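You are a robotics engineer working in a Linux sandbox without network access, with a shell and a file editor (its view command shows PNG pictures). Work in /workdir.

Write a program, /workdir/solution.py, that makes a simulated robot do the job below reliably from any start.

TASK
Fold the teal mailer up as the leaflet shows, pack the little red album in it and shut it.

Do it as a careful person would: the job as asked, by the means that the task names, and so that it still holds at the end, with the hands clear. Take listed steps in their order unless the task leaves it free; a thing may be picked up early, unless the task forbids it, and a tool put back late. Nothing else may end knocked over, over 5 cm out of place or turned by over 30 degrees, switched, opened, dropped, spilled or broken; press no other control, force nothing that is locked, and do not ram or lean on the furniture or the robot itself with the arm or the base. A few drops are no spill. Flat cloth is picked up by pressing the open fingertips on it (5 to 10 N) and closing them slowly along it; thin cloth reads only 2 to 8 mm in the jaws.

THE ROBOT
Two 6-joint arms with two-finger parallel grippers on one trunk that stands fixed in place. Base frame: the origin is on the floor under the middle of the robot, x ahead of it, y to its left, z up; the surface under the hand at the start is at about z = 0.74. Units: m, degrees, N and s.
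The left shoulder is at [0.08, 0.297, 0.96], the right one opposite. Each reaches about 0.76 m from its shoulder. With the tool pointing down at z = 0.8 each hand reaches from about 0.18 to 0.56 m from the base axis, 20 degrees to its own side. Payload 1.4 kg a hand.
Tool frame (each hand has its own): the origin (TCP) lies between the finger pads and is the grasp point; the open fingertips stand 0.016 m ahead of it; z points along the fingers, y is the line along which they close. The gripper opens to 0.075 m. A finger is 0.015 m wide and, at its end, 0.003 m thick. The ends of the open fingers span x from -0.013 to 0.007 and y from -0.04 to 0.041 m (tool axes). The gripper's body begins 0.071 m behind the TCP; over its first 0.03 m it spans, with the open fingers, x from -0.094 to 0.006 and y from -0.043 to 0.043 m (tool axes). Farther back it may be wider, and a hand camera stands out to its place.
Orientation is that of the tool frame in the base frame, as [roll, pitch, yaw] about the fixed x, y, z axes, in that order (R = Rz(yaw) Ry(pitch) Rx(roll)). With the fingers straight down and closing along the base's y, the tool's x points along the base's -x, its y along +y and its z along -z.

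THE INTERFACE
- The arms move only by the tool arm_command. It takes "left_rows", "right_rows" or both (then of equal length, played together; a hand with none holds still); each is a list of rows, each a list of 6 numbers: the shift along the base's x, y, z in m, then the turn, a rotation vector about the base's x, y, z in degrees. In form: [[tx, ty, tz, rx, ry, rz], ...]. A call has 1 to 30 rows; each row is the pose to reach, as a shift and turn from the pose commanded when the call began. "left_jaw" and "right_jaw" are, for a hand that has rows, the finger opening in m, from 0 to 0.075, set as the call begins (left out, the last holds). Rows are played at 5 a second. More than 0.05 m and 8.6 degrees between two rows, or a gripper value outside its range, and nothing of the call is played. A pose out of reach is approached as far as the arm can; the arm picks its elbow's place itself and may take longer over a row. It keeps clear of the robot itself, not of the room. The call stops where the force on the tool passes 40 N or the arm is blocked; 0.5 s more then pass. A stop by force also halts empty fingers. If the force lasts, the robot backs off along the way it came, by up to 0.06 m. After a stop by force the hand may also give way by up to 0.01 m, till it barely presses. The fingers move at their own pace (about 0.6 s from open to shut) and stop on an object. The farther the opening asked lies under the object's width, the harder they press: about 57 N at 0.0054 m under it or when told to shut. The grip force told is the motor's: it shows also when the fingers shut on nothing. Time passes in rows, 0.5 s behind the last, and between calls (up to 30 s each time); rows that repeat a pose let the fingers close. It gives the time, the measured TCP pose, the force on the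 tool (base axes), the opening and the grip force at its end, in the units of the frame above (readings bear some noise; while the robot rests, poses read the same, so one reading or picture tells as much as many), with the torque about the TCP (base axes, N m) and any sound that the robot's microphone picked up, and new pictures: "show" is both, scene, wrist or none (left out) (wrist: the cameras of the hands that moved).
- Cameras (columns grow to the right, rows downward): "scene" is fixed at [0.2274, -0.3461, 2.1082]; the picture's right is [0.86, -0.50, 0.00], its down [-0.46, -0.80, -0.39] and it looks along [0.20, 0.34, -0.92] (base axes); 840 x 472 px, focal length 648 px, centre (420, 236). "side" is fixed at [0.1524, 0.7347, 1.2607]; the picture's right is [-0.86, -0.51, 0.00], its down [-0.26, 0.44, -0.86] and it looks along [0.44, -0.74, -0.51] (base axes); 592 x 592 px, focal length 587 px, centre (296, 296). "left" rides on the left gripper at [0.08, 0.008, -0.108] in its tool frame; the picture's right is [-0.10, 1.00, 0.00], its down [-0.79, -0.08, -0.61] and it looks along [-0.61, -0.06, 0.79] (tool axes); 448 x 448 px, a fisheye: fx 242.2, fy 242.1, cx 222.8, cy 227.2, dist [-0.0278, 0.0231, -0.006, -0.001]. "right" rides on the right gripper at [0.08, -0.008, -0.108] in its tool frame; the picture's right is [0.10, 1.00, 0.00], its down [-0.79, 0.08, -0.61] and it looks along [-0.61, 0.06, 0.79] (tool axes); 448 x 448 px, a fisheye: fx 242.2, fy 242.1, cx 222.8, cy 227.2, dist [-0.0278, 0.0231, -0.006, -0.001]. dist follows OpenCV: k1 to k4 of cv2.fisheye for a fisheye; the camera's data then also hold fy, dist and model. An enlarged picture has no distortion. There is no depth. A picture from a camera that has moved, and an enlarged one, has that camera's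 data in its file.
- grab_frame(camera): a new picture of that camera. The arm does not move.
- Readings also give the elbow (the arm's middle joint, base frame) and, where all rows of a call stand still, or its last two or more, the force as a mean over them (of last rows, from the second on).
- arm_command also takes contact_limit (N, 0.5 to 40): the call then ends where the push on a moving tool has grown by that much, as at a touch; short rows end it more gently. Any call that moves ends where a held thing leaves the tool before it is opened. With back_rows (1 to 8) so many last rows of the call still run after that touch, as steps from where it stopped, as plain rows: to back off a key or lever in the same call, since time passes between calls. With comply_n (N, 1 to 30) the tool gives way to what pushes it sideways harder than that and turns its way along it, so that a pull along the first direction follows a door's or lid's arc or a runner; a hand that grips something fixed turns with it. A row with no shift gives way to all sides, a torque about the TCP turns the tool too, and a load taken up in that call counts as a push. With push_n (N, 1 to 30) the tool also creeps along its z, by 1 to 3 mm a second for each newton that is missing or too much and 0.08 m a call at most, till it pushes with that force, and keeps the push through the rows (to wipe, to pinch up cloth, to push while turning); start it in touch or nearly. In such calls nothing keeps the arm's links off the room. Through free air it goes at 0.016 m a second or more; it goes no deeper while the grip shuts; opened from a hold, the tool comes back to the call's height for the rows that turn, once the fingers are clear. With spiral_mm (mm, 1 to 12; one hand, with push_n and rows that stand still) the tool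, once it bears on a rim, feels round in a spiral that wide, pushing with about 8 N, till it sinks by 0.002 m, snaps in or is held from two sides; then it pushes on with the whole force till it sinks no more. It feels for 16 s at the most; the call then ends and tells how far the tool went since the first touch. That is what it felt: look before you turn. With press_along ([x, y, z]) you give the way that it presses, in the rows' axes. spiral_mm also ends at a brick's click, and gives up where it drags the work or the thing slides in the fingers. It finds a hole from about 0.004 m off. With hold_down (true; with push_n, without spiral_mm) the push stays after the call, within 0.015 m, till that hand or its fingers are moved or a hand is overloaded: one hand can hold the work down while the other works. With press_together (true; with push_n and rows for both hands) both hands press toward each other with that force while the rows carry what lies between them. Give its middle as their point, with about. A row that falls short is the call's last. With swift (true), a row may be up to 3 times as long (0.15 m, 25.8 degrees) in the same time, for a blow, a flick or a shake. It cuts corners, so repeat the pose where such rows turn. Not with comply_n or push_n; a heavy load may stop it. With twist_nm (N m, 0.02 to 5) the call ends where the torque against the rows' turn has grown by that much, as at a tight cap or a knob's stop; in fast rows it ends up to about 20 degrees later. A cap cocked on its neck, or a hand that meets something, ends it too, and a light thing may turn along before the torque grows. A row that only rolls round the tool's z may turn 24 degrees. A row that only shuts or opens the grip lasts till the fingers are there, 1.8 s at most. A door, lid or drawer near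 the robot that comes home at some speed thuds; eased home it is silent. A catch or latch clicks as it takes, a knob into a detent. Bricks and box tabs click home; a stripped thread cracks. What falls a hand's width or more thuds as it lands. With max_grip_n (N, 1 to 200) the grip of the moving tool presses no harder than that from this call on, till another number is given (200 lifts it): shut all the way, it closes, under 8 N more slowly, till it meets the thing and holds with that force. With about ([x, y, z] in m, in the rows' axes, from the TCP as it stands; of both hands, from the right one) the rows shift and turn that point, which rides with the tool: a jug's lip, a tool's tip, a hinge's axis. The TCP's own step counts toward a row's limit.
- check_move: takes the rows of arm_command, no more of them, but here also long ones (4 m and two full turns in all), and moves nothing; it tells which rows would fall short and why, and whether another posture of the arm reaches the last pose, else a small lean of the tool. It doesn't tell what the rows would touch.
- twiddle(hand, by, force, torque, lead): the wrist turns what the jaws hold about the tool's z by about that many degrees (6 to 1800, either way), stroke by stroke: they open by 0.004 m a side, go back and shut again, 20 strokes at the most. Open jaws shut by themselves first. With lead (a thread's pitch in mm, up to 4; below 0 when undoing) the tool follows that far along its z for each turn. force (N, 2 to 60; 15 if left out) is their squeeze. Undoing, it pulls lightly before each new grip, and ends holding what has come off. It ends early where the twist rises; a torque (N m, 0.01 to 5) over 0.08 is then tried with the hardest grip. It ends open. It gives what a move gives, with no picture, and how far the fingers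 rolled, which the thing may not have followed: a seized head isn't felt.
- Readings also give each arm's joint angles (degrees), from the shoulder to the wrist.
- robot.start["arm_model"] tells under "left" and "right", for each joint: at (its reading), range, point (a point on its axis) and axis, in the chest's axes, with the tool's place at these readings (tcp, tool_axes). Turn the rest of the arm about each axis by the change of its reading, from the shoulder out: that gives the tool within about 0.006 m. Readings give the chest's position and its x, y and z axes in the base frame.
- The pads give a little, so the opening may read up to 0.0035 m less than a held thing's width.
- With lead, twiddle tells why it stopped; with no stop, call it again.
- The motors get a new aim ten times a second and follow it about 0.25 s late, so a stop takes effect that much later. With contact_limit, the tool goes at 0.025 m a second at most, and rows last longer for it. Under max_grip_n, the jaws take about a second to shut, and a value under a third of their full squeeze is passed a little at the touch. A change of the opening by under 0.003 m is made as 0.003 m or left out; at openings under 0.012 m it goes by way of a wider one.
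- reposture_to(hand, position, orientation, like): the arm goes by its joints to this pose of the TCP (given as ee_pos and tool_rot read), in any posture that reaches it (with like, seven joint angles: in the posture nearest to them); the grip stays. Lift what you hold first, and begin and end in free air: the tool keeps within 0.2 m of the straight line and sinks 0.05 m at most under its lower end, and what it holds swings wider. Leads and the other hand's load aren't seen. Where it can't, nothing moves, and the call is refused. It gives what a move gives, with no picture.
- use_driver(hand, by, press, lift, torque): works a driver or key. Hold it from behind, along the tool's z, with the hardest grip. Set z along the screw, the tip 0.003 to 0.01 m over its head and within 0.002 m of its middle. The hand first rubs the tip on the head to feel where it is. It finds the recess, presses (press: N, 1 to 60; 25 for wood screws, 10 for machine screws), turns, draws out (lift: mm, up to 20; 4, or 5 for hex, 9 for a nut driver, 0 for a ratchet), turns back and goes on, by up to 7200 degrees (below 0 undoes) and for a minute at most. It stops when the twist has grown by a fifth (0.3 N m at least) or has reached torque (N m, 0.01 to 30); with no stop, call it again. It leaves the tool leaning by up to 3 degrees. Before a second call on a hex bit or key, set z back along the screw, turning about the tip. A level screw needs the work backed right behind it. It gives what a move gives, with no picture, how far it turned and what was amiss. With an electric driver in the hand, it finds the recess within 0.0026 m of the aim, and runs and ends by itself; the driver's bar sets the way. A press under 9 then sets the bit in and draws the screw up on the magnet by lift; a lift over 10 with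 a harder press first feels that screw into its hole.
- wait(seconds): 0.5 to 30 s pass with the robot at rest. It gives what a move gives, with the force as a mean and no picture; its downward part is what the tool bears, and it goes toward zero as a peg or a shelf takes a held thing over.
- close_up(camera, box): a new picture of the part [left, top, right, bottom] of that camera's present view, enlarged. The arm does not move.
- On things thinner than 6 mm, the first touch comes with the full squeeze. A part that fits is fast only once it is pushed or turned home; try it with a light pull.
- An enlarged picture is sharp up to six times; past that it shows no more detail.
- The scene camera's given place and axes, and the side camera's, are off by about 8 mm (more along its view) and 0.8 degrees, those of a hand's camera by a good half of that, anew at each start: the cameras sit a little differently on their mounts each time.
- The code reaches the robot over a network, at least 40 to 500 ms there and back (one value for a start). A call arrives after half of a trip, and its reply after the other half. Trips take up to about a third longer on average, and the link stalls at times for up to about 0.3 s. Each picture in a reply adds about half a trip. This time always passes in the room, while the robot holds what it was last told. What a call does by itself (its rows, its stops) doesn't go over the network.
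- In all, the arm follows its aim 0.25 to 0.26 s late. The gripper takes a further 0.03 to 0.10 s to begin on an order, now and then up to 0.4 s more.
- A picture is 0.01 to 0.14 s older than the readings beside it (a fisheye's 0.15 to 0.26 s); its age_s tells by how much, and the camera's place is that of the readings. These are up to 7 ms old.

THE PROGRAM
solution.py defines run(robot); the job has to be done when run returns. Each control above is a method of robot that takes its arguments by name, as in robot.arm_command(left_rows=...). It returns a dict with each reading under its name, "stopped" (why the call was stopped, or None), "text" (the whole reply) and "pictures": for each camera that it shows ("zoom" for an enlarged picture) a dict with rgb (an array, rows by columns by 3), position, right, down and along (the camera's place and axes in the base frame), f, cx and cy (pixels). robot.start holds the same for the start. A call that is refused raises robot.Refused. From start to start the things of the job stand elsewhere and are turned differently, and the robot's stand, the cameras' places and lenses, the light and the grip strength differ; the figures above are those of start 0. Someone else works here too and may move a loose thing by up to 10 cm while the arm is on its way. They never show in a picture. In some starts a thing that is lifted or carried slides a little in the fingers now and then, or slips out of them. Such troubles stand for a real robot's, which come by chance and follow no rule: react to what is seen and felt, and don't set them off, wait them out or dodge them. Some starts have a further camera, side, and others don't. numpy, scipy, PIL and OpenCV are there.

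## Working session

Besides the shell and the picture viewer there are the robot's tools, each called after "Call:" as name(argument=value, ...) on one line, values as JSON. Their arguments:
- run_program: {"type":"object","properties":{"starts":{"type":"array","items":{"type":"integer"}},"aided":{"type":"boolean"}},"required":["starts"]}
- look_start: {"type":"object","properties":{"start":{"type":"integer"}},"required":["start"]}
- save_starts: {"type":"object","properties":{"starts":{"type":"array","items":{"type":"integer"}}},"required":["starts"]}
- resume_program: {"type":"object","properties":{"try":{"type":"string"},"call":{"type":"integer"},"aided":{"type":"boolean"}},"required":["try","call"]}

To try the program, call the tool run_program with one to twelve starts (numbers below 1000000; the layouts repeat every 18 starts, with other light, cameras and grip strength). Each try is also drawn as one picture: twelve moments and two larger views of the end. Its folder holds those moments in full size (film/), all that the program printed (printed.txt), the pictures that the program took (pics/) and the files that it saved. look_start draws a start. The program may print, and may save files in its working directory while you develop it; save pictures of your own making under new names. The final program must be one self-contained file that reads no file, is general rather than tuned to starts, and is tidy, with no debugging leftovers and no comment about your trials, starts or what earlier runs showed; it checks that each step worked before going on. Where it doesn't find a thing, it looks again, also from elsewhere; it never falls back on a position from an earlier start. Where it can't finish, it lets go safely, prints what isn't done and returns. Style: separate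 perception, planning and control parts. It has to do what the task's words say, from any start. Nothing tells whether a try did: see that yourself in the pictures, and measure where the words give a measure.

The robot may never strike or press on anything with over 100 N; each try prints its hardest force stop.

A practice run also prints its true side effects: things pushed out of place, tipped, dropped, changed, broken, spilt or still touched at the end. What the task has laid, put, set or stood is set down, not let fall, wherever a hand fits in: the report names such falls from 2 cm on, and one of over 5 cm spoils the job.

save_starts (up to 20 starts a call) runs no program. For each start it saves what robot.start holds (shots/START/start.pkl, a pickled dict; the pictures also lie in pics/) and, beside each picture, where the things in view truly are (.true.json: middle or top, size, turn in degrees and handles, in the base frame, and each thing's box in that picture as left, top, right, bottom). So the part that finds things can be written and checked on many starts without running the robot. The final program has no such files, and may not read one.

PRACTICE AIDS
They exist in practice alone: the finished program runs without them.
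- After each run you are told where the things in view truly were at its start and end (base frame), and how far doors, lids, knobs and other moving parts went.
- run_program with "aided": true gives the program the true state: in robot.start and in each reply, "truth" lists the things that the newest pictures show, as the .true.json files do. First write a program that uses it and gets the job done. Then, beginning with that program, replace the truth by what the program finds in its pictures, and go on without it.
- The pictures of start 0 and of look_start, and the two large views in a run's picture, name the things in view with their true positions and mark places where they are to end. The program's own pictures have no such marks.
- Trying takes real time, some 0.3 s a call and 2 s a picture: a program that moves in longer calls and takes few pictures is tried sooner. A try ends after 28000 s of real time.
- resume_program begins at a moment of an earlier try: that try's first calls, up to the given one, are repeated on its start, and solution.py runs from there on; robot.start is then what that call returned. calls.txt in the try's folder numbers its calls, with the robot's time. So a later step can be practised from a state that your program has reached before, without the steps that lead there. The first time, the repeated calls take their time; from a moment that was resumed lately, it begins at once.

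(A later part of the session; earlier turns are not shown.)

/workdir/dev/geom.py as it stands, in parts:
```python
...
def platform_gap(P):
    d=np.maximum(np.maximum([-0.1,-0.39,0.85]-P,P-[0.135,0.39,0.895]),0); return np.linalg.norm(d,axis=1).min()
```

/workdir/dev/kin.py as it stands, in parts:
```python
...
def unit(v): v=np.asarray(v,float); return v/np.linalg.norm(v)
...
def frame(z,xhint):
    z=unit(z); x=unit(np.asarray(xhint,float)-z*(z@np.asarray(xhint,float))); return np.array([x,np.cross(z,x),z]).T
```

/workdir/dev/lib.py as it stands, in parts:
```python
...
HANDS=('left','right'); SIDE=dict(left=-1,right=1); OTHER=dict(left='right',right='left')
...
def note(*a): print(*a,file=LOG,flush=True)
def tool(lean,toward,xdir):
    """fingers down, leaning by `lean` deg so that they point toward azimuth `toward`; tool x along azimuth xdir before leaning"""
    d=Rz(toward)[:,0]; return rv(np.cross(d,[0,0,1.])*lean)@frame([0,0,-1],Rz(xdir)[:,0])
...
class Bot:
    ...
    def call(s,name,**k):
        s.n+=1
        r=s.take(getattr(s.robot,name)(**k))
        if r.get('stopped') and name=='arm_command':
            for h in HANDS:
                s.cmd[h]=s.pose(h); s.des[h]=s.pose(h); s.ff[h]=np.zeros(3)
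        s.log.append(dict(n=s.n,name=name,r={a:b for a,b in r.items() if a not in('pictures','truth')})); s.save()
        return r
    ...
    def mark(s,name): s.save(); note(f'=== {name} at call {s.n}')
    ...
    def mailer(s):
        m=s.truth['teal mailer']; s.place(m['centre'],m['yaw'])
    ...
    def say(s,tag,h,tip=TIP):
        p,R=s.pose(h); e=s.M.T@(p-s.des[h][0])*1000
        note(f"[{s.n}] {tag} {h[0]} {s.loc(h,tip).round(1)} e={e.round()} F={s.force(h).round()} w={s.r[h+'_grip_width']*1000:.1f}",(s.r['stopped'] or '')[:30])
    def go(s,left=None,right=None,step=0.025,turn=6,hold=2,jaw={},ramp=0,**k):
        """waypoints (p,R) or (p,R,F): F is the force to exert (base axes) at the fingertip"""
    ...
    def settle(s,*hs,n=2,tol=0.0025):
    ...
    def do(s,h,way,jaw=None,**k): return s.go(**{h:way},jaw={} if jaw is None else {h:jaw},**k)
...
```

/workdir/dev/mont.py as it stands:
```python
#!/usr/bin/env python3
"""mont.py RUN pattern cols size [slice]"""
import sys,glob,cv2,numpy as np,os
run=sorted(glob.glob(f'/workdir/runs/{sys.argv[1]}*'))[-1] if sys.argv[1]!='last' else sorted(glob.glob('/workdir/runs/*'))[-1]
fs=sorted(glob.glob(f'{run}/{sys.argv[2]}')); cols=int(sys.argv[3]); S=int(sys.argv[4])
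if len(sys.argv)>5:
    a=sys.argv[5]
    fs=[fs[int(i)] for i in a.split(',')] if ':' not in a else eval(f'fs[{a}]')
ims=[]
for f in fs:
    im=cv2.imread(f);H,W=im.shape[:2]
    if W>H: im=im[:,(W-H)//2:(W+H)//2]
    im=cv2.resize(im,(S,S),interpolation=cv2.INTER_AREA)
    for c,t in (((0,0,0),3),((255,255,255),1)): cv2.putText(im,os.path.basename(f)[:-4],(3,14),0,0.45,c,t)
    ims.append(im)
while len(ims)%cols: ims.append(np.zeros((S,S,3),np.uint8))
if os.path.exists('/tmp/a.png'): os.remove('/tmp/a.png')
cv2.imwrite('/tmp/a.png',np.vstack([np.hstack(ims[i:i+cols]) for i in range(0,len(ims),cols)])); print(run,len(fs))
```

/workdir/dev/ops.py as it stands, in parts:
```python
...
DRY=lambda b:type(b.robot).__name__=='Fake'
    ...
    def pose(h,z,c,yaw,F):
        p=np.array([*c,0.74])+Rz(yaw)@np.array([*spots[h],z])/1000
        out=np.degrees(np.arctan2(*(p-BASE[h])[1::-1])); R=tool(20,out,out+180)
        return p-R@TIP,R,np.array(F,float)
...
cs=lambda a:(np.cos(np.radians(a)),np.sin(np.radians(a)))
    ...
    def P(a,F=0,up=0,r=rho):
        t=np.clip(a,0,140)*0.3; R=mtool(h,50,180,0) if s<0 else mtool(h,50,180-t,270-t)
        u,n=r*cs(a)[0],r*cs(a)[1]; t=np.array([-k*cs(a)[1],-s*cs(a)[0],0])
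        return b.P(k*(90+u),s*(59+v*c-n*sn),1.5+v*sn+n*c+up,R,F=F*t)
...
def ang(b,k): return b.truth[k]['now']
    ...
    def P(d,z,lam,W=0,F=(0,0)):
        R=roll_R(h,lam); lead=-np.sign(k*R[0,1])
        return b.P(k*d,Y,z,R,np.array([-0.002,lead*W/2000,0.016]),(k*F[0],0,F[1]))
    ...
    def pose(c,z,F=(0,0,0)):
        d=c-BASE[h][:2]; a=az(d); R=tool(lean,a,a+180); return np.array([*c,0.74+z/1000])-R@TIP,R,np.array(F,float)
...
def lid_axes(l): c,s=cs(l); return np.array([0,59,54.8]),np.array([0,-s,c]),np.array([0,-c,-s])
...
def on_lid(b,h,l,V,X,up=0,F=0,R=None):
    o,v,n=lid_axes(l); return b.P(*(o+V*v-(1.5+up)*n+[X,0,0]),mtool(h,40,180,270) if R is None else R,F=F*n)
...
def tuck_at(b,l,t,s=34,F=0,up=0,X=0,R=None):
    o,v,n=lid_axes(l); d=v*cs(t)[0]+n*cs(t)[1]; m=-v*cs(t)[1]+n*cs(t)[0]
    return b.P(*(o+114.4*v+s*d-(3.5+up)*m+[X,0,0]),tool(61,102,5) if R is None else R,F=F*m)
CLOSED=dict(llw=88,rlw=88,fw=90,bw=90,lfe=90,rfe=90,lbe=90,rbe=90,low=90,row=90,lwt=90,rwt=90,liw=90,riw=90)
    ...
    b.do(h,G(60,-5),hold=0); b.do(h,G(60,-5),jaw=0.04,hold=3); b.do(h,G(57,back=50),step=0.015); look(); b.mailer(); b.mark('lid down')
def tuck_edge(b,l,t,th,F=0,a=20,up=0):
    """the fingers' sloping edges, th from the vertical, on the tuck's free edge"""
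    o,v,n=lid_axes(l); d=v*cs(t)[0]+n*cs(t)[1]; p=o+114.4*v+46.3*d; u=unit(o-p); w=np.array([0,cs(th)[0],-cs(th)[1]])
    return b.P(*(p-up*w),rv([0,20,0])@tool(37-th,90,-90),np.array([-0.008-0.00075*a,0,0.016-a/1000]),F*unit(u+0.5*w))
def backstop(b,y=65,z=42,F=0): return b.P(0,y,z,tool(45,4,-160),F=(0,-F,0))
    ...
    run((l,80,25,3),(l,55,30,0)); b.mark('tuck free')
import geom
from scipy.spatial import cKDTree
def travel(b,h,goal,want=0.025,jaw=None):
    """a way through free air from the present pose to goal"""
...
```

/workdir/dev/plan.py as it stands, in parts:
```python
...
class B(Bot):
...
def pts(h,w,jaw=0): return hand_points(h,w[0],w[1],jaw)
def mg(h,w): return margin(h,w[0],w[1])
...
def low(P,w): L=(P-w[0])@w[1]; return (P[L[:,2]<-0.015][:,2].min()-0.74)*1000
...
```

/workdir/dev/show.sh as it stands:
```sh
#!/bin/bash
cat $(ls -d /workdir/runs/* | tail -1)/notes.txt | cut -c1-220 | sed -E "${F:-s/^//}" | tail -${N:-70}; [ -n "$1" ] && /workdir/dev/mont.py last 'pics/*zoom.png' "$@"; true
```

Call:
resume_program(try="068_start14", call=267, aided=true)

```text
start 14: the program ran to its end; ended at 661 s after 26 calls; force stops 0; side effects: swap box back is still touched; swap box flap is still touched; picture: runs/069_start14/film.png
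truly, at the start (base frame, m): teal mailer middle [0.43, 0.047, 0.741], turned -79.0 degrees; little red album middle [0.632, -0.148, 0.751], turned -163.0 degrees; teal mailer inside top [0.434, 0.048, 0.743], turned -79.0 degrees; teal mailer left front ear middle [0.326, 0.145, 0.741], turned to -0.0 degrees (shut 90.0, open 0.0); teal mailer front wall middle [0.347, 0.031, 0.741], turned to 0.0 degrees (shut 90.0, open 0.0); teal mailer left outer wall middle [0.408, 0.165, 0.741], turned to -0.0 degrees (shut 90.0, open 0.0); teal mailer left wall top middle [0.402, 0.194, 0.741], turned to 0.0 degrees (shut 90.0, open 0.0); teal mailer left inner wall middle [0.397, 0.223, 0.741], turned to 0.0 degrees (shut 90.0, open 0.0); teal mailer right front ear middle [0.369, -0.083, 0.741], turned to -0.0 degrees (shut 90.0, open 0.0); teal mailer left back ear middle [0.491, 0.177, 0.741], turned to 0.0 degrees (shut 90.0, open 0.0); teal mailer back wall middle [0.515, 0.063, 0.741], turned to -0.0 degrees (shut 90.0, open 0.0); teal mailer right outer wall middle [0.453, -0.071, 0.741], turned to -0.0 degrees (shut 90.0, open 0.0); teal mailer right wall top middle [0.458, -0.1, 0.741], turned to 0.0 degrees (shut 90.0, open 0.0); teal mailer right back ear middle [0.535, -0.051, 0.741], turned to 0.0 degrees (shut 90.0, open 0.0); teal mailer right inner wall middle [0.464, -0.129, 0.741], turned to 0.0 degrees (shut 90.0, open 0.0); teal mailer left lid wing middle [0.579, 0.178, 0.741], turned to 0.0 degrees (shut 90.0, open 0.0)
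truly, at the end (base frame, m): teal mailer middle [0.449, 0.011, 0.741], turned -90.0 degrees; little red album middle [0.436, 0.02, 0.754], turned 3.0 degrees; teal mailer inside top [0.453, 0.011, 0.743], turned -90.0 degrees; teal mailer back wall middle [0.508, 0.01, 0.768], turned to 91.3 degrees (shut 90.0, open 0.0); teal mailer tuck flap middle [0.377, 0.011, 0.839], turned to 1.2 degrees (shut 90.0, open 0.0); teal mailer lid middle [0.453, 0.011, 0.813], turned to 69.7 degrees (shut 90.0, open 0.0); teal mailer front wall middle [0.39, 0.011, 0.768], turned to 89.5 degrees (shut 90.0, open 0.0); teal mailer left lid wing middle [0.446, 0.093, 0.795], turned to 88.1 degrees (shut 90.0, open 0.0); teal mailer left wall top middle [0.45, 0.101, 0.794], turned to 90.8 degrees (shut 90.0, open 0.0); teal mailer left inner wall middle [0.45, 0.097, 0.768], turned to 88.4 degrees (shut 90.0, open 0.0); teal mailer left outer wall middle [0.45, 0.104, 0.768], turned to 89.5 degrees (shut 90.0, open 0.0); teal mailer right lid wing middle [0.445, -0.072, 0.795], turned to 88.1 degrees (shut 90.0, open 0.0); teal mailer right inner wall middle [0.449, -0.076, 0.769], turned to 91.6 degrees (shut 90.0, open 0.0); teal mailer right wall top middle [0.449, -0.079, 0.795], turned to 87.7 degrees (shut 90.0, open 0.0); teal mailer right outer wall middle [0.449, -0.083, 0.768], turned to 89.5 degrees (shut 90.0, open 0.0); teal mailer left front ear middle [0.417, 0.101, 0.767], turned to 89.5 degrees (shut 90.0, open 0.0)
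truly, parts that move: teal mailer left front ear turns from 90 (shut) to 0 (open) degrees: -0 at the start, -0 to 89.5 on the way, 89.5 at the end; teal mailer front wall turns from 90 (shut) to 0 (open) degrees: 0 at the start, 0 to 89.5 on the way, 89.5 at the end; teal mailer left outer wall turns from 90 (shut) to 0 (open) degrees: -0 at the start, -0 to 89.5 on the way, 89.5 at the end; teal mailer left wall top turns from 90 (shut) to 0 (open) degrees: 0 at the start, 0 to 90.9 on the way, 90.8 at the end; teal mailer left inner wall turns from 90 (shut) to 0 (open) degrees: 0 at the start, 0 to 88.4 on the way, 88.4 at the end; teal mailer right front ear turns from 90 (shut) to 0 (open) degrees: -0 at the start, -0 to 89.5 on the way, 89.5 at the end; teal mailer left back ear turns from 90 (shut) to 0 (open) degrees: 0 at the start, 0 to 0 on the way, 0 at the end; teal mailer back wall turns from 90 (shut) to 0 (open) degrees: -0 at the start, -0 to 91.4 on the way, 91.3 at the end
```

```bash
cd /workdir; F='s/ (l|r)(be|fe|iw|ow|wt)=[0-9]+//g;s/array//g;/settle/d' dev/show.sh 6 250 1:
```

```text
    travel right cost 0.3
    travel left cost 0.7
[273] stop l [-1.5 65.2 38.7] e=[-1.  0. -3.] F=[ 0.  4. -1.] w=0.0 
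[273] tip r [  -5.  -101.5  166.5] e=[ 1. -2. -1.] F=[-2.  4.  1.] w=20.0 
       bw=91 fw=90 llw=87 l=47 rlw=87 tf=2 [-1. -9.  1.] 1 0
[276] tip r [  -4.8 -104.4  127.3] e=[ 1. -6.  3.] F=[-1. -1.  3.] w=20.0 
       bw=91 fw=90 llw=88 l=58 rlw=88 tf=2 [ 0. -3.  1.] 1 0
[279] tip r [  -2.1 -109.5  109.3] e=[ 4. -9.  2.] F=[-2. -3.  2.] w=20.0 
       bw=91 fw=90 llw=88 l=65 rlw=88 tf=3 [ 1. -1.  1.] 3 0
[282] tip r [   5.8 -106.2   86.1] e=[ 12. -11.  -3.] F=[-1. -5.  3.] w=20.0 
       bw=91 fw=90 llw=88 l=72 rlw=88 tf=4 [4. 6. 1.] 7 0
[285] tip r [ 11.4 -98.8  65.2] e=[ 18. -15.  -8.] F=[ 1. -7.  2.] w=20.2 
       bw=91 fw=90 llw=88 l=78 rlw=88 tf=4 [ 4. 13.  1.] 10 0
[288] tip r [  8.8 -87.9  46.5] e=[ 17. -23. -12.] F=[-0. -8.  1.] w=20.0 
       bw=91 fw=90 llw=88 l=83 rlw=88 tf=4 [ 0. 22.  2.] 10 1
=== tuck folded at call 290
[291] tip r [ -7.8 -98.3  91.4] e=[-0. -4. -0.] F=[ 0. -1. -1.] w=20.0 
       bw=91 fw=90 llw=88 l=70 rlw=88 [-4. 11.  1.] 4 0
=== tuck free at call 293
/workdir/runs/069_start14 14
```

View /tmp/a.png

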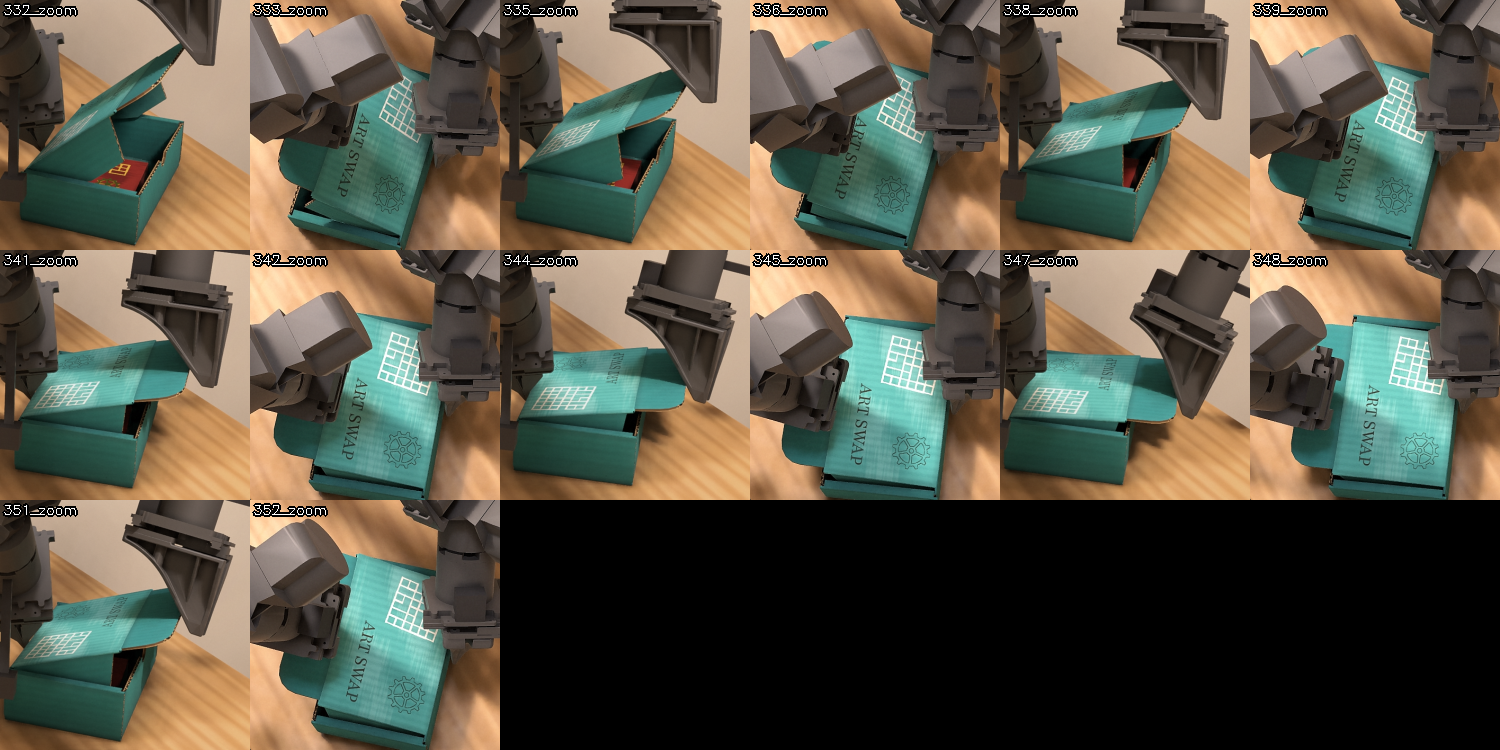

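```bash
cd /workdir; cat > dev/t.py <<'E'
from plan import *
def side(b,t,l,g,cam,s=32,X=72):
    o,v,n=lid_axes(l); d=v*cs(t)[0]+n*cs(t)[1]; Xv=np.array([1.,0,0]); cg,sg=cs(g)
    return b.P(*(o+114.4*v+s*d+X*Xv),frame(-cg*d-sg*Xv,cam*(sg*d-cg*Xv)),np.zeros(3))
for cam in (1,-1):
 for g in (60,75,90,100):
  for c,yaw in (((0.45,0.0),-90),((0.45,0.05),-110),((0.45,0.05),-130),((0.42,0.0),-70),((0.42,-0.03),-50)):
    b=B(c,yaw); ok=[]
    for a in range(30,161,10):
        l=min(a,42); w=side(b,a-l,l,g,cam); m=mg('right',w)
        if m>0: P=pts('right',w); m=min(m,low(P,w),platform_gap(P[:-300])*1000)
        ok.append('#' if m>8 else '+' if m>2 else '.')
    print(cam,g,c,yaw,''.join(ok),end=' | ' if yaw!=-50 and yaw!=-130 else '\n')
E
python3 dev/t.py
```

```text
1 60 (0.45, 0.0) -90 #####......... | 1 60 (0.45, 0.05) -110 ...+.......... | 1 60 (0.45, 0.05) -130 ....+.........
1 60 (0.42, 0.0) -70 ######........ | 1 60 (0.42, -0.03) -50 ...+..........
1 75 (0.45, 0.0) -90 +####+........ | 1 75 (0.45, 0.05) -110 .............. | 1 75 (0.45, 0.05) -130 ..............
1 75 (0.42, 0.0) -70 ##+++......... | 1 75 (0.42, -0.03) -50 ..............
1 90 (0.45, 0.0) -90 ....++++++++++ | 1 90 (0.45, 0.05) -110 .............. | 1 90 (0.45, 0.05) -130 ..............
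1 90 (0.42, 0.0) -70 .............. | 1 90 (0.42, -0.03) -50 ..............
1 100 (0.45, 0.0) -90 .........+++## | 1 100 (0.45, 0.05) -110 .......++##### | 1 100 (0.45, 0.05) -130 ...........+++
1 100 (0.42, 0.0) -70 .............. | 1 100 (0.42, -0.03) -50 ..............
-1 60 (0.45, 0.0) -90 ####+......... | -1 60 (0.45, 0.05) -110 ####+......... | -1 60 (0.45, 0.05) -130 #####.........
-1 60 (0.42, 0.0) -70 #####+........ | -1 60 (0.42, -0.03) -50 ..............
-1 75 (0.45, 0.0) -90 ####+......... | -1 75 (0.45, 0.05) -110 ###+.......... | -1 75 (0.45, 0.05) -130 ####..........
-1 75 (0.42, 0.0) -70 .............. | -1 75 (0.42, -0.03) -50 ..............
-1 90 (0.45, 0.0) -90 ++............ | -1 90 (0.45, 0.05) -110 +............. | -1 90 (0.45, 0.05) -130 +.............
-1 90 (0.42, 0.0) -70 .............. | -1 90 (0.42, -0.03) -50 ..............
-1 100 (0.45, 0.0) -90 .............. | -1 100 (0.45, 0.05) -110 .............. | -1 100 (0.45, 0.05) -130 ..............
-1 100 (0.42, 0.0) -70 .............. | -1 100 (0.42, -0.03) -50 ..............
```

```bash
cd /workdir; python3 - <<'E'
s=open('/workdir/dev/ops.py').read()
s=s.replace("F*unit(u+0.5*w))","F*u)")
open('/workdir/dev/ops.py','w').write(s)
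E
cat > solution.py <<'E'
import sys; sys.path.insert(0,'/workdir/dev')
from ops import *
def run(robot):
    b=Bot(robot,('069_start14',275)); h='right'
    look=lambda:(b.say('tip',h),b.look((0,-20,80),130,('side',))); E=lambda *a,**k:tuck_edge(b,*a,**k)
    def run(*ws):
        b.shape.update(l=ws[-1][0],tf=ws[-1][1]); b.go(right=[E(*w) for w in ws],left=[backstop(b,F=0.8*w[3]) for w in ws],step=0.008); look()
    run((47,0,45,0),(52,0,45,2),(54,0,45,6))
    for l,F in ((56,10),(58,14),(59,18),(60,22)): run((l,0,43,F))
    run((52,45,40,16))
    run((52,75,30,12))
    run((55,102,18,11)); b.mark('tuck folded')
E
dev/dry.py 14 | tail -1
```

```text
dry ok 291 calls
```

Call:
resume_program(try="069_start14", call=275, aided=true)

```text
start 14: the program ran to its end; ended at 664 s after 16 calls; force stops 0; side effects: swap box back is still touched; swap box flap is still touched; picture: runs/070_start14/film.png
truly, at the start (base frame, m): teal mailer middle [0.43, 0.047, 0.741], turned -79.0 degrees; little red album middle [0.632, -0.148, 0.751], turned -163.0 degrees; teal mailer inside top [0.434, 0.048, 0.743], turned -79.0 degrees; teal mailer left front ear middle [0.326, 0.145, 0.741], turned to -0.0 degrees (shut 90.0, open 0.0); teal mailer front wall middle [0.347, 0.031, 0.741], turned to 0.0 degrees (shut 90.0, open 0.0); teal mailer left outer wall middle [0.408, 0.165, 0.741], turned to -0.0 degrees (shut 90.0, open 0.0); teal mailer left wall top middle [0.402, 0.194, 0.741], turned to 0.0 degrees (shut 90.0, open 0.0); teal mailer left inner wall middle [0.397, 0.223, 0.741], turned to 0.0 degrees (shut 90.0, open 0.0); teal mailer right front ear middle [0.369, -0.083, 0.741], turned to -0.0 degrees (shut 90.0, open 0.0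); teal mailer left back ear middle [0.491, 0.177, 0.741], turned to 0.0 degrees (shut 90.0, open 0.0); teal mailer back wall middle [0.515, 0.063, 0.741], turned to -0.0 degrees (shut 90.0, open 0.0); teal mailer right outer wall middle [0.453, -0.071, 0.741], turned to -0.0 degrees (shut 90.0, open 0.0); teal mailer right wall top middle [0.458, -0.1, 0.741], turned to 0.0 degrees (shut 90.0, open 0.0); teal mailer right back ear middle [0.535, -0.051, 0.741], turned to 0.0 degrees (shut 90.0, open 0.0); teal mailer right inner wall middle [0.464, -0.129, 0.741], turned to 0.0 degrees (shut 90.0, open 0.0); teal mailer left lid wing middle [0.579, 0.178, 0.741], turned to 0.0 degrees (shut 90.0, open 0.0)
truly, at the end (base frame, m): teal mailer middle [0.466, 0.001, 0.745], turned -84.0 degrees; little red album middle [0.453, 0.009, 0.757], turned 10.0 degrees; teal mailer back wall middle [0.523, 0.007, 0.775], turned to 91.4 degrees (shut 90.0, open 0.0); teal mailer tuck flap middle [0.384, -0.009, 0.795], turned to 6.4 degrees (shut 90.0, open 0.0); teal mailer lid middle [0.463, 0.0, 0.799], turned to 87.0 degrees (shut 90.0, open 0.0); teal mailer front wall middle [0.406, -0.006, 0.768], turned to 89.5 degrees (shut 90.0, open 0.0); teal mailer left lid wing middle [0.453, 0.082, 0.78], turned to 88.6 degrees (shut 90.0, open 0.0); teal mailer left inner wall middle [0.455, 0.086, 0.772], turned to 88.4 degrees (shut 90.0, open 0.0); teal mailer left wall top middle [0.453, 0.09, 0.798], turned to 90.8 degrees (shut 90.0, open 0.0); teal mailer left outer wall middle [0.454, 0.093, 0.772], turned to 89.5 degrees (shut 90.0, open 0.0); teal mailer right lid wing middle [0.472, -0.082, 0.78], turned to 88.6 degrees (shut 90.0, open 0.0); teal mailer right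 inner wall middle [0.474, -0.085, 0.772], turned to 91.6 degrees (shut 90.0, open 0.0); teal mailer right wall top middle [0.473, -0.089, 0.798], turned to 87.7 degrees (shut 90.0, open 0.0); teal mailer right outer wall middle [0.475, -0.092, 0.772], turned to 89.5 degrees (shut 90.0, open 0.0); mailer leaflet middle [0.767, 0.371, 0.873], turned -38.0 degrees
truly, parts that move: teal mailer left front ear turns from 90 (shut) to 0 (open) degrees: -0 at the start, -0 to -0 on the way, -0 at the end; teal mailer front wall turns from 90 (shut) to 0 (open) degrees: 0 at the start, 0 to 89.5 on the way, 89.5 at the end; teal mailer left outer wall turns from 90 (shut) to 0 (open) degrees: -0 at the start, -0 to 89.5 on the way, 89.5 at the end; teal mailer left wall top turns from 90 (shut) to 0 (open) degrees: 0 at the start, 0 to 90.8 on the way, 90.8 at the end; teal mailer left inner wall turns from 90 (shut) to 0 (open) degrees: 0 at the start, 0 to 88.4 on the way, 88.4 at the end; teal mailer right front ear turns from 90 (shut) to 0 (open) degrees: -0 at the start, -0 to -0 on the way, -0 at the end; teal mailer left back ear turns from 90 (shut) to 0 (open) degrees: 0 at the start, 0 to 0 on the way, 0 at the end; teal mailer back wall turns from 90 (shut) to 0 (open) degrees: -0 at the start, -0 to 91.4 on the way, 91.4 at the end
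```

```bash
cd /workdir; F='s/ (l|r)(be|fe|iw|ow|wt|lw)=[0-9]+//g;s/array//g;/settle/d' dev/show.sh 4 260 1:
```

```text
[276] tip r [ -4.9 -98.1 138. ] e=[ 1. -3.  4.] F=[-2. -3.  5.] w=20.0 
       bw=91 fw=90 l=54 tf=2 [-0. -6.  1.] 2 0
[278] tip r [ -5.1 -97.9 134.5] e=[ 1. -1.  6.] F=[-1. -6.  6.] w=20.0 
       bw=91 fw=90 l=55 tf=2 [-0. -6.  1.] 2 0
[280] tip r [ -5.2 -97.8 131.8] e=[1. 2. 8.] F=[-1. -9.  9.] w=19.8 
       bw=91 fw=90 l=56 tf=2 [-0. -6.  1.] 2 0
[282] tip r [ -5.2 -96.8 130.8] e=[1. 5. 9.] F=[ -1. -13.  11.] w=19.8 
       bw=91 fw=90 l=56 tf=2 [-0. -6.  1.] 2 0
[284] tip r [ -5.4 -95.7 130.1] e=[ 1.  7. 11.] F=[  1. -18.  13.] w=19.8 
       bw=91 fw=90 l=56 tf=2 [-1. -5.  1.] 2 0
[286] tip r [   2.2 -100.8  111.5] e=[ 8. -2.  9.] F=[  1. -13.   9.] w=20.0 
       bw=91 fw=90 l=63 tf=4 [ 2. -1.  1.] 6 0
   ! 288 ['stopped in row 6 (right hand): the arm was blocked (hand on something outside); the commanded pose is now the measured one']
[288] tip r [  20.5 -106.    65.2] e=[0. 0. 0.] F=[-0. -1.  1.] w=20.0 stopped in row 6 (right hand):
       bw=91 fw=90 l=79 tf=5 [5. 7. 1.] 13 0
[290] tip r [ 15.2 -92.3  35.1] e=[ 23. -24. -18.] F=[  1. -13.   2.] w=20.0 
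       bw=91 fw=90 l=87 tf=6 [ 3. 19.  5.] 11 3
=== tuck folded at call 291
/workdir/runs/070_start14 8
```

View /tmp/a.png

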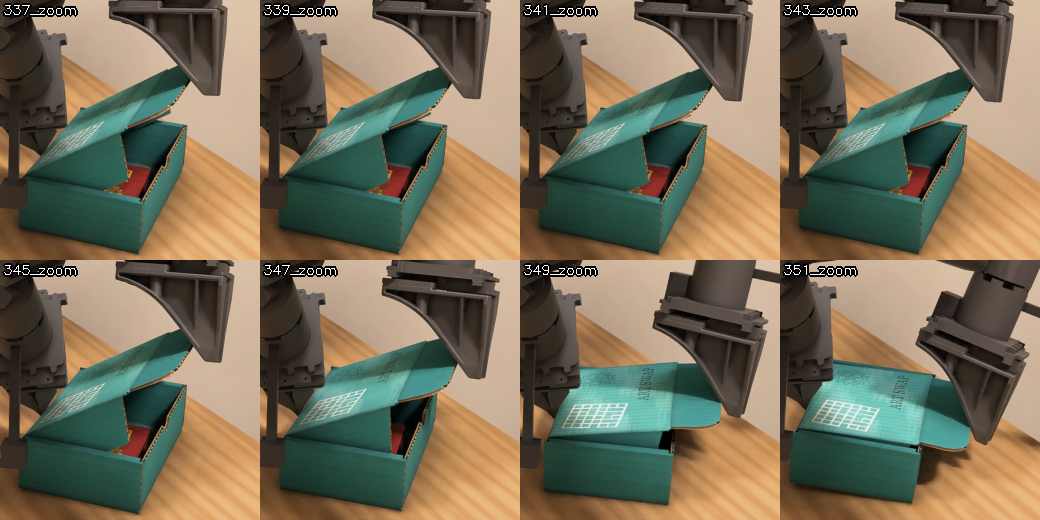

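```bash
cd /workdir; python3 - <<'E'
s=open('/workdir/dev/ops.py').read()
a=s.index("def tuck_edge"); e=s.index("import geom")
s=s[:a]+'''def tuck_edge(b,l,t,th,F=0,N=0,a=20,up=0):
    """the fingers' sloping edges, th from the vertical, on the tuck's free edge; F toward the lid's hinge, N across the tuck"""
    o,v,n=lid_axes(l); d=v*cs(t)[0]+n*cs(t)[1]; m=-v*cs(t)[1]+n*cs(t)[0]; p=o+114.4*v+46.3*d; w=np.array([0,cs(th)[0],-cs(th)[1]])
    return b.P(*(p-up*w),rv([0,20,0])@tool(37-th,90,-90),np.array([-0.008-0.00075*a,0,0.016-a/1000]),F*unit(o-p)+N*m)
def backstop(b,y=65,z=42,F=0): return b.P(0,y,z,tool(45,4,-160),F=(0,-F,-0.35*F))
def squeeze(b,ws):
    b.go(right=ws,left=[backstop(b,F=max(0,b.M[:,1]@w[2])) for w in ws],step=0.008); b.say('tip','right'); b.look((0,-20,80),130,('side',))
def tuck_paddle(b):
    h='right'; l0=ang(b,'lid'); E=lambda *a,**k:tuck_edge(b,*a,**k)
    b.shape.update(CLOSED,l=l0)
    travel(b,h,E(l0,0,45,up=25),jaw=0.02); travel(b,'left',backstop(b,85),jaw=0.0); b.go(**b.des); b.settle(*HANDS)
    b.do('left',backstop(b),step=0.01); b.say('stop','left'); b.look((0,-20,80),130); b.mailer()
    tuck_fold(b,l0)
def tuck_fold(b,l0):
    h='right'; E=lambda *a,**k:tuck_edge(b,*a,**k); run=lambda *ws:(b.shape.update(l=ws[-1][0],tf=ws[-1][1]),squeeze(b,[E(*w) for w in ws]))
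    run((l0,0,45,0),(l0+5,0,45,3,1),(70,0,45,4,2),(88,0,48,5,3))
    run((87,15,48,6,5),(87,35,42,6,6)); b.mark('bent')
    run((80,30,40,7,1),(70,33,38,9))
    run((60,45,36,10))
    run((57,75,28,11))
    run((57,104,17,11)); b.mark('tuck folded')
    run((57,80,22,5),(57,55,25,0)); b.do(h,E(57,55,25,up=15)); b.look((0,-20,80),130); b.mailer(); b.mark('tuck free')
def tuck_enter(b):
    h='right'; l=57 if DRY(b) else ang(b,'lid'); t=56 if DRY(b) else ang(b,'tuck flap'); R=rv([0,15,0])@tool(40,90,-30)
    T=lambda l,t,F=0,s=34,**k:tuck_at(b,l,t,s,F,R=R,**k)
    travel(b,h,T(l,t,up=18),jaw=0.0)
    squeeze(b,[T(l,t),T(l+2,t+15,4),T(59,90,9)])
    squeeze(b,[T(60,110,13)])
    squeeze(b,[T(68,110,13),T(76,108,12)]); b.mark('tuck in')
'''+s[e:]
open('/workdir/dev/ops.py','w').write(s)
E
cat > solution.py <<'E'
import sys; sys.path.insert(0,'/workdir/dev')
from ops import *
def run(robot):
    b=Bot(robot,('069_start14',275)); tuck_fold(b,47); tuck_enter(b)
E
dev/dry.py 14
```

```text
call 278: {'r:fw': 5, 'r:l': 2, 'r:tf': 1}
call 280: {'r:l': 1, 'r:tf': 1}
call 282: {'l:l': 6, 'r:tf': 2}
call 284: {'l:l': 6, 'r:l': 6, 'r:tf': 3}
call 286: {'l:l': 6, 'r:l': 1, 'r:tf': 1}
call 288: {'l:l': 6, 'r:l': 1, 'r:tf': 1}
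call 290: {'l:l': 6}
call 293: {'l:l': 6}
call 294: {'l:l': 6}
call 296: {'l:l': 6, 'r:tf': 4}
call 298: {'l:l': 6, 'r:tf': 1}
dry ok 299 calls
```

Call:
resume_program(try="069_start14", call=275, aided=true)

```text
start 14: the program ran to its end; ended at 680 s after 24 calls; force stops 0; side effects: swap box lid is still touched; swap box flap is still touched; picture: runs/071_start14/film.png
truly, at the start (base frame, m): teal mailer middle [0.43, 0.047, 0.741], turned -79.0 degrees; little red album middle [0.632, -0.148, 0.751], turned -163.0 degrees; teal mailer inside top [0.434, 0.048, 0.743], turned -79.0 degrees; teal mailer left front ear middle [0.326, 0.145, 0.741], turned to -0.0 degrees (shut 90.0, open 0.0); teal mailer front wall middle [0.347, 0.031, 0.741], turned to 0.0 degrees (shut 90.0, open 0.0); teal mailer left outer wall middle [0.408, 0.165, 0.741], turned to -0.0 degrees (shut 90.0, open 0.0); teal mailer left wall top middle [0.402, 0.194, 0.741], turned to 0.0 degrees (shut 90.0, open 0.0); teal mailer left inner wall middle [0.397, 0.223, 0.741], turned to 0.0 degrees (shut 90.0, open 0.0); teal mailer right front ear middle [0.369, -0.083, 0.741], turned to -0.0 degrees (shut 90.0, open 0.0); teal mailer left back ear middle [0.491, 0.177, 0.741], turned to 0.0 degrees (shut 90.0, open 0.0); teal mailer back wall middle [0.515, 0.063, 0.741], turned to -0.0 degrees (shut 90.0, open 0.0); teal mailer right outer wall middle [0.453, -0.071, 0.741], turned to -0.0 degrees (shut 90.0, open 0.0); teal mailer right wall top middle [0.458, -0.1, 0.741], turned to 0.0 degrees (shut 90.0, open 0.0); teal mailer right back ear middle [0.535, -0.051, 0.741], turned to 0.0 degrees (shut 90.0, open 0.0); teal mailer right inner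 wall middle [0.464, -0.129, 0.741], turned to 0.0 degrees (shut 90.0, open 0.0); teal mailer left lid wing middle [0.579, 0.178, 0.741], turned to 0.0 degrees (shut 90.0, open 0.0)
truly, at the end (base frame, m): teal mailer middle [0.373, -0.041, 0.771], turned -51.0 degrees; little red album middle [0.39, -0.011, 0.767], turned 39.0 degrees; teal mailer inside top [0.377, -0.039, 0.77], turned -51.0 degrees; teal mailer lid middle [0.437, 0.01, 0.844], turned to 26.8 degrees (shut 90.0, open 0.0); teal mailer back wall middle [0.424, -0.001, 0.764], turned to 89.7 degrees (shut 90.0, open 0.0); teal mailer tuck flap middle [0.436, 0.009, 0.879], turned to 172.0 degrees (shut 90.0, open 0.0); teal mailer left lid wing middle [0.366, 0.072, 0.847], turned to 58.0 degrees (shut 90.0, open 0.0); teal mailer left wall top middle [0.337, 0.046, 0.817], turned to 90.7 degrees (shut 90.0, open 0.0); teal mailer left inner wall middle [0.329, 0.034, 0.794], turned to 88.5 degrees (shut 90.0, open 0.0); teal mailer left outer wall middle [0.325, 0.04, 0.794], turned to 89.5 degrees (shut 90.0, open 0.0); teal mailer front wall middle [0.344, -0.065, 0.823], turned to 90.6 degrees (shut 90.0, open 0.0); teal mailer right lid wing middle [0.485, -0.072, 0.847], turned to 50.0 degrees (shut 90.0, open 0.0); teal mailer right wall top middle [0.451, -0.095, 0.817], turned to 89.0 degrees (shut 90.0, open 0.0); teal mailer left front ear middle [0.304, 0.019, 0.809], turned to 89.5 degrees (shut 90.0, open 0.0); teal mailer right inner wall middle [0.438, -0.1, 0.794], turned to 90.2 degrees (shut 90.0, open 0.0); teal mailer right outer wall middle [0.443, -0.105, 0.794], turned to 89.4 degrees (shut 90.0, open 0.0)
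truly, parts that move: teal mailer left front ear turns from 90 (shut) to 0 (open) degrees: -0 at the start, -0 to 89.5 on the way, 89.5 at the end; teal mailer front wall turns from 90 (shut) to 0 (open) degrees: 0 at the start, 0 to 91.5 on the way, 90.6 at the end; teal mailer left outer wall turns from 90 (shut) to 0 (open) degrees: -0 at the start, -0 to 89.5 on the way, 89.5 at the end; teal mailer left wall top turns from 90 (shut) to 0 (open) degrees: 0 at the start, 0 to 90.8 on the way, 90.7 at the end; teal mailer left inner wall turns from 90 (shut) to 0 (open) degrees: 0 at the start, 0 to 88.5 on the way, 88.5 at the end; teal mailer right front ear turns from 90 (shut) to 0 (open) degrees: -0 at the start, -0 to -0 on the way, -0 at the end; teal mailer left back ear turns from 90 (shut) to 0 (open) degrees: 0 at the start, 0 to 0 on the way, 0 at the end; teal mailer back wall turns from 90 (shut) to 0 (open) degrees: -0 at the start, -0 to 91.5 on the way, 89.7 at the end
```

```bash
cd /workdir; F='s/ (l|r)(be|fe|iw|ow|wt|lw)=[0-9]+//g;s/array//g;/settle/d' dev/show.sh 6 230 1:
```

```text
[276] tip r [  -0.1 -125.7   43.5] e=[ 5.  0. -3.] F=[ 1. -4.  4.] w=20.0 
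       bw=91 fw=90 l=88 tf=9 [ 0. -3.  2.] 4 0
[278] tip r [   0.2 -113.1   20. ] e=[6. 4. 0.] F=[-0. -7.  4.] w=20.0 
       bw=92 fw=92 l=87 tf=40 [ 1. -5.  1.] 5 0
=== bent at call 279
[280] tip r [   2.3 -107.    57.2] e=[ 8.  8. -8.] F=[ 1. -7. -2.] w=20.2 
       bw=91 fw=91 l=79 tf=33 [ 3. -7.  1.] 7 0
[282] tip r [   2.6 -102.6   71.5] e=[  9.   3. -10.] F=[ 0. -9. -1.] w=20.0 
       bw=91 fw=91 l=72 tf=40 [ 3. -7.  1.] 7 0
[284] tip r [  3.2 -77.6  63.9] e=[10. 11. -1.] F=[-0. -7.  3.] w=20.2 
       bw=91 fw=91 l=63 tf=89 [  5. -10.   1.] 10 0
[286] tip r [  2.5 -73.3  49.7] e=[11. -8.  1.] F=[  4. -14.   7.] w=20.0 
       bw=90 fw=91 l=70 tf=91 [  4. -10.   2.] 9 1
=== tuck folded at call 287
[288] tip r [ -8.3 -93.5  80.6] e=[-0.  3.  3.] F=[ 1. -0. -2.] w=20.0 
       bw=90 fw=91 l=69 tf=53 [  4. -10.   1.] 9 0
       bw=90 fw=91 l=69 tf=50 [  4. -10.   1.] 9 0
=== tuck free at call 292
    travel right cost 0.8
[294] tip r [  3.1 -60.3  80.5] e=[ 3. -1. -6.] F=[ 1. -6. -0.] w=0.0 
       bw=90 fw=91 l=62 tf=99 [  0. -11.   1.] 5 0
[296] tip r [  2.8 -11.1 103.8] e=[ 3. 37. 23.] F=[ 2. -4.  0.] w=0.0 
       bw=90 fw=91 l=24 tf=169 [ 40. -68.  27.] 35 26
[298] tip r [-2.2 -4.4 99.8] e=[-3. 46. 49.] F=[ 1. -6.  6.] w=0.0 
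       bw=90 fw=91 l=27 tf=172 [ 39. -67.  31.] 35 30
=== tuck in at call 299
/workdir/runs/071_start14 12
```

View /tmp/a.png

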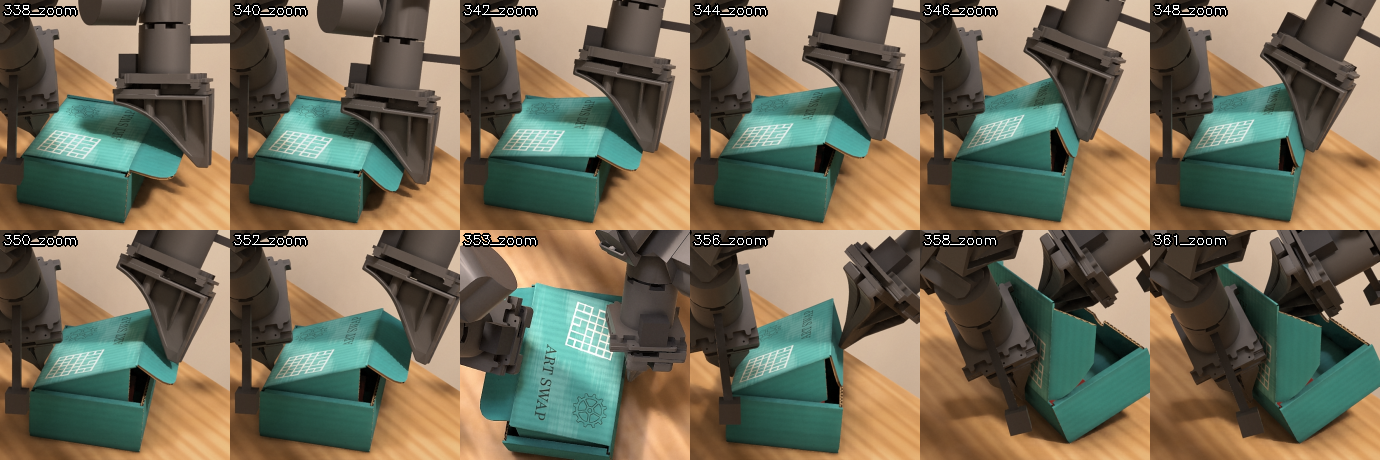

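```bash
cd /workdir; python3 - <<'E'
s=open('/workdir/dev/ops.py').read()
a=s.index("def tuck_enter"); e=s.index("import geom")
s=s[:a]+'''def tuck_enter(b):
    h='right'; l=ang(b,'lid'); t=ang(b,'tuck flap'); R=rv([0,15,0])@tool(40,90,-30)
    T=lambda l,t,F=0,s=33,**k:tuck_at(b,l,t,s,F,R=R,**k)
    b.do('left',backstop(b,67)); travel(b,h,T(l,t,up=18),jaw=0.0); b.settle(h)
    def push(*ws):
        b.go(right=[T(*w) for w in ws],left=[backstop(b,F=0.7*w[2]*cs(180-w[0]-w[1])[0]) for w in ws],step=0.008); b.say('tip',h); b.say('stop','left'); b.look((0,-20,80),130,('side',))
    push((l,t),(l-3,t+18,3),(61,88,5.5))
    F=5.5
    for i in range(3):
        push((60,108,F))
        e=(b.M.T@(b.pose(h)[0]-b.des[h][0]-b.pose('left')[0]+b.des['left'][0]))[1]*1000; note('   gap error',e.round(1))
        if e>-2: break
        F+=min(1.5,-e*0.2)
    push((68,108,F),(77,106,F)); b.mark('tuck in')
    b.go(right=T(77,100,0,up=20),left=backstop(b,70)); b.look((0,-20,80),130); b.mailer(); b.mark('tuck released')
def press_lid(b):
    h='right'; L=lambda l,**k:on_lid(b,h,l,98,0,R=tool(20,130,-50),**k)
    travel(b,h,L(72,up=15),jaw=0.0); b.do(h,[L(80,F=2),L(90,F=7)],step=0.008,hold=10); b.say('lid',h); b.look((0,-20,80),130,('side',)); b.call('wait',seconds=10)
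    b.go(right=[L(90),L(80,up=50)],left=backstop(b,90,60)); b.look((0,-20,80),130); b.call('wait',seconds=30); b.look((0,-20,80),130,('side',)); b.mark('shut')
'''+s[e:]
open('/workdir/dev/ops.py','w').write(s)
E
cat > solution.py <<'E'
import sys; sys.path.insert(0,'/workdir/dev')
from ops import *
def run(robot):
    b=Bot(robot,('071_start14',292)); tuck_enter(b); press_lid(b)
E
dev/dry.py 14 | tail -1
```

```text
call 294: {'l:l': 6}Traceback (most recent call last):
  File "/workdir/dev/dry.py", line 44, in <module>
    try: solution.run(Fake()); print('dry ok',BOT[0].n,'calls')
         ~~~~~~~~~~~~^^^^^^^^
  File "/workdir/solution.py", line 4, in run
    b=Bot(robot,('071_start14',292)); tuck_enter(b); press_lid(b)
                                      ~~~~~~~~~~^^^
  File "/workdir/dev/ops.py", line 323, in tuck_enter
    push((l,t),(l-3,t+18,3),(61,88,5.5))
    ~~~~^^^^^^^^^^^^^^^^^^^^^^^^^^^^^^^^
  File "/workdir/dev/ops.py", line 322, in push
    b.go(right=[T(*w) for w in ws],left=[backstop(b,F=0.7*w[2]*cs(180-w[0]-w[1])[0]) for w in ws],step=0.008); b.say('tip',h); b.say('stop','left'); b.look((0,-20,80),130,('side',))
                                                          ~^^^
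IndexError: tuple index out of range
```

Call:
resume_program(try="071_start14", call=292, aided=true)

```text
start 14: the program crashed; ended at 677 s after 4 calls; force stops 0; side effects: none; picture: runs/072_start14/film.png
truly, at the start (base frame, m): teal mailer middle [0.43, 0.047, 0.741], turned -79.0 degrees; little red album middle [0.632, -0.148, 0.751], turned -163.0 degrees; teal mailer inside top [0.434, 0.048, 0.743], turned -79.0 degrees; teal mailer left front ear middle [0.326, 0.145, 0.741], turned to -0.0 degrees (shut 90.0, open 0.0); teal mailer front wall middle [0.347, 0.031, 0.741], turned to 0.0 degrees (shut 90.0, open 0.0); teal mailer left outer wall middle [0.408, 0.165, 0.741], turned to -0.0 degrees (shut 90.0, open 0.0); teal mailer left wall top middle [0.402, 0.194, 0.741], turned to 0.0 degrees (shut 90.0, open 0.0); teal mailer left inner wall middle [0.397, 0.223, 0.741], turned to 0.0 degrees (shut 90.0, open 0.0); teal mailer right front ear middle [0.369, -0.083, 0.741], turned to -0.0 degrees (shut 90.0, open 0.0); teal mailer left back ear middle [0.491, 0.177, 0.741], turned to 0.0 degrees (shut 90.0, open 0.0); teal mailer back wall middle [0.515, 0.063, 0.741], turned to -0.0 degrees (shut 90.0, open 0.0); teal mailer right outer wall middle [0.453, -0.071, 0.741], turned to -0.0 degrees (shut 90.0, open 0.0); teal mailer right wall top middle [0.458, -0.1, 0.741], turned to 0.0 degrees (shut 90.0, open 0.0); teal mailer right back ear middle [0.535, -0.051, 0.741], turned to 0.0 degrees (shut 90.0, open 0.0); teal mailer right inner wall middle [0.464, -0.129, 0.741], turned to 0.0 degrees (shut 90.0, open 0.0); teal mailer left lid wing middle [0.579, 0.178, 0.741], turned to 0.0 degrees (shut 90.0,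 open 0.0)
truly, at the end (base frame, m): teal mailer middle [0.427, 0.003, 0.741], turned -82.0 degrees; little red album middle [0.413, 0.01, 0.754], turned 11.0 degrees; teal mailer back wall middle [0.485, 0.011, 0.768], turned to 90.2 degrees (shut 90.0, open 0.0); teal mailer tuck flap middle [0.36, -0.006, 0.826], turned to 50.0 degrees (shut 90.0, open 0.0); teal mailer lid middle [0.432, 0.004, 0.816], turned to 68.0 degrees (shut 90.0, open 0.0); teal mailer front wall middle [0.369, -0.005, 0.768], turned to 90.7 degrees (shut 90.0, open 0.0); teal mailer left lid wing middle [0.412, 0.085, 0.798], turned to 88.0 degrees (shut 90.0, open 0.0); teal mailer left wall top middle [0.414, 0.093, 0.794], turned to 90.8 degrees (shut 90.0, open 0.0); teal mailer right back ear middle [0.472, -0.082, 0.767], turned to 89.5 degrees (shut 90.0, open 0.0); teal mailer left outer wall middle [0.414, 0.096, 0.768], turned to 89.5 degrees (shut 90.0, open 0.0); teal mailer right lid wing middle [0.435, -0.079, 0.798], turned to 88.0 degrees (shut 90.0, open 0.0); teal mailer right inner wall middle [0.439, -0.082, 0.769], turned to 91.6 degrees (shut 90.0, open 0.0); teal mailer right wall top middle [0.439, -0.086, 0.795], turned to 87.7 degrees (shut 90.0, open 0.0); teal mailer right outer wall middle [0.44, -0.089, 0.768], turned to 89.5 degrees (shut 90.0, open 0.0); teal mailer right front ear middle [0.407, -0.091, 0.766], turned to 89.5 degrees (shut 90.0, open 0.0); mailer leaflet middle [0.767, 0.371, 0.873], turned -38.0 degrees
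truly, parts that move: teal mailer left front ear turns from 90 (shut) to 0 (open) degrees: -0 at the start, -0 to -0 on the way, -0 at the end; teal mailer front wall turns from 90 (shut) to 0 (open) degrees: 0 at the start, 0 to 91.5 on the way, 90.7 at the end; teal mailer left outer wall turns from 90 (shut) to 0 (open) degrees: -0 at the start, -0 to 89.5 on the way, 89.5 at the end; teal mailer left wall top turns from 90 (shut) to 0 (open) degrees: 0 at the start, 0 to 90.8 on the way, 90.8 at the end; teal mailer left inner wall turns from 90 (shut) to 0 (open) degrees: 0 at the start, 0 to 88.5 on the way, 88.5 at the end; teal mailer right front ear turns from 90 (shut) to 0 (open) degrees: -0 at the start, -0 to 89.5 on the way, 89.5 at the end; teal mailer left back ear turns from 90 (shut) to 0 (open) degrees: 0 at the start, 0 to 0 on the way, 0 at the end; teal mailer back wall turns from 90 (shut) to 0 (open) degrees: -0 at the start, -0 to 91.5 on the way, 90.2 at the end
Traceback (most recent call last):
  File "solution.py", line 4, in run
    b=Bot(robot,('071_start14',292)); tuck_enter(b); press_lid(b)
                                      ~~~~~~~~~~^^^
  File "/workdir/dev/ops.py", line 323, in tuck_enter
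    push((l,t),(l-3,t+18,3),(61,88,5.5))
    ~~~~^^^^^^^^^^^^^^^^^^^^^^^^^^^^^^^^
  File "/workdir/dev/ops.py", line 322, in push
    b.go(right=[T(*w) for w in ws],left=[backstop(b,F=0.7*w[2]*cs(180-w[0]-w[1])[0]) for w in ws],step=0.008); b.say('tip',h); b.say('stop','left'); b.look((0,-20,80),130,('side',))
                                                          ~^^^
IndexError: tuple index out of range
```

```bash
cd /workdir; F='s/ (l|r)(be|fe|iw|ow|wt|lw)=[0-9]+//g;s/array//g;/settle/d' dev/show.sh 6 230 1:
```

```text
    travel right cost 0.8Traceback (most recent call last):
  File "/workdir/dev/mont.py", line 18, in <module>
    cv2.imwrite('/tmp/a.png',np.vstack([np.hstack(ims[i:i+cols]) for i in range(0,len(ims),cols)])); print(run,len(fs))
                             ~~~~~~~~~^^^^^^^^^^^^^^^^^^^^^^^^^^^^^^^^^^^^^^^^^^^^^^^^^^^^^^^^^^^^
    return _nx.concatenate(arrs, 0, dtype=dtype, casting=casting)
           ~~~~~~~~~~~~~~~^^^^^^^^^^^^^^^^^^^^^^^^^^^^^^^^^^^^^^^
ValueError: need at least one array to concatenate
```

View /tmp/a.png

```text
The path /tmp/a.png does not exist. Please provide a valid path.
```

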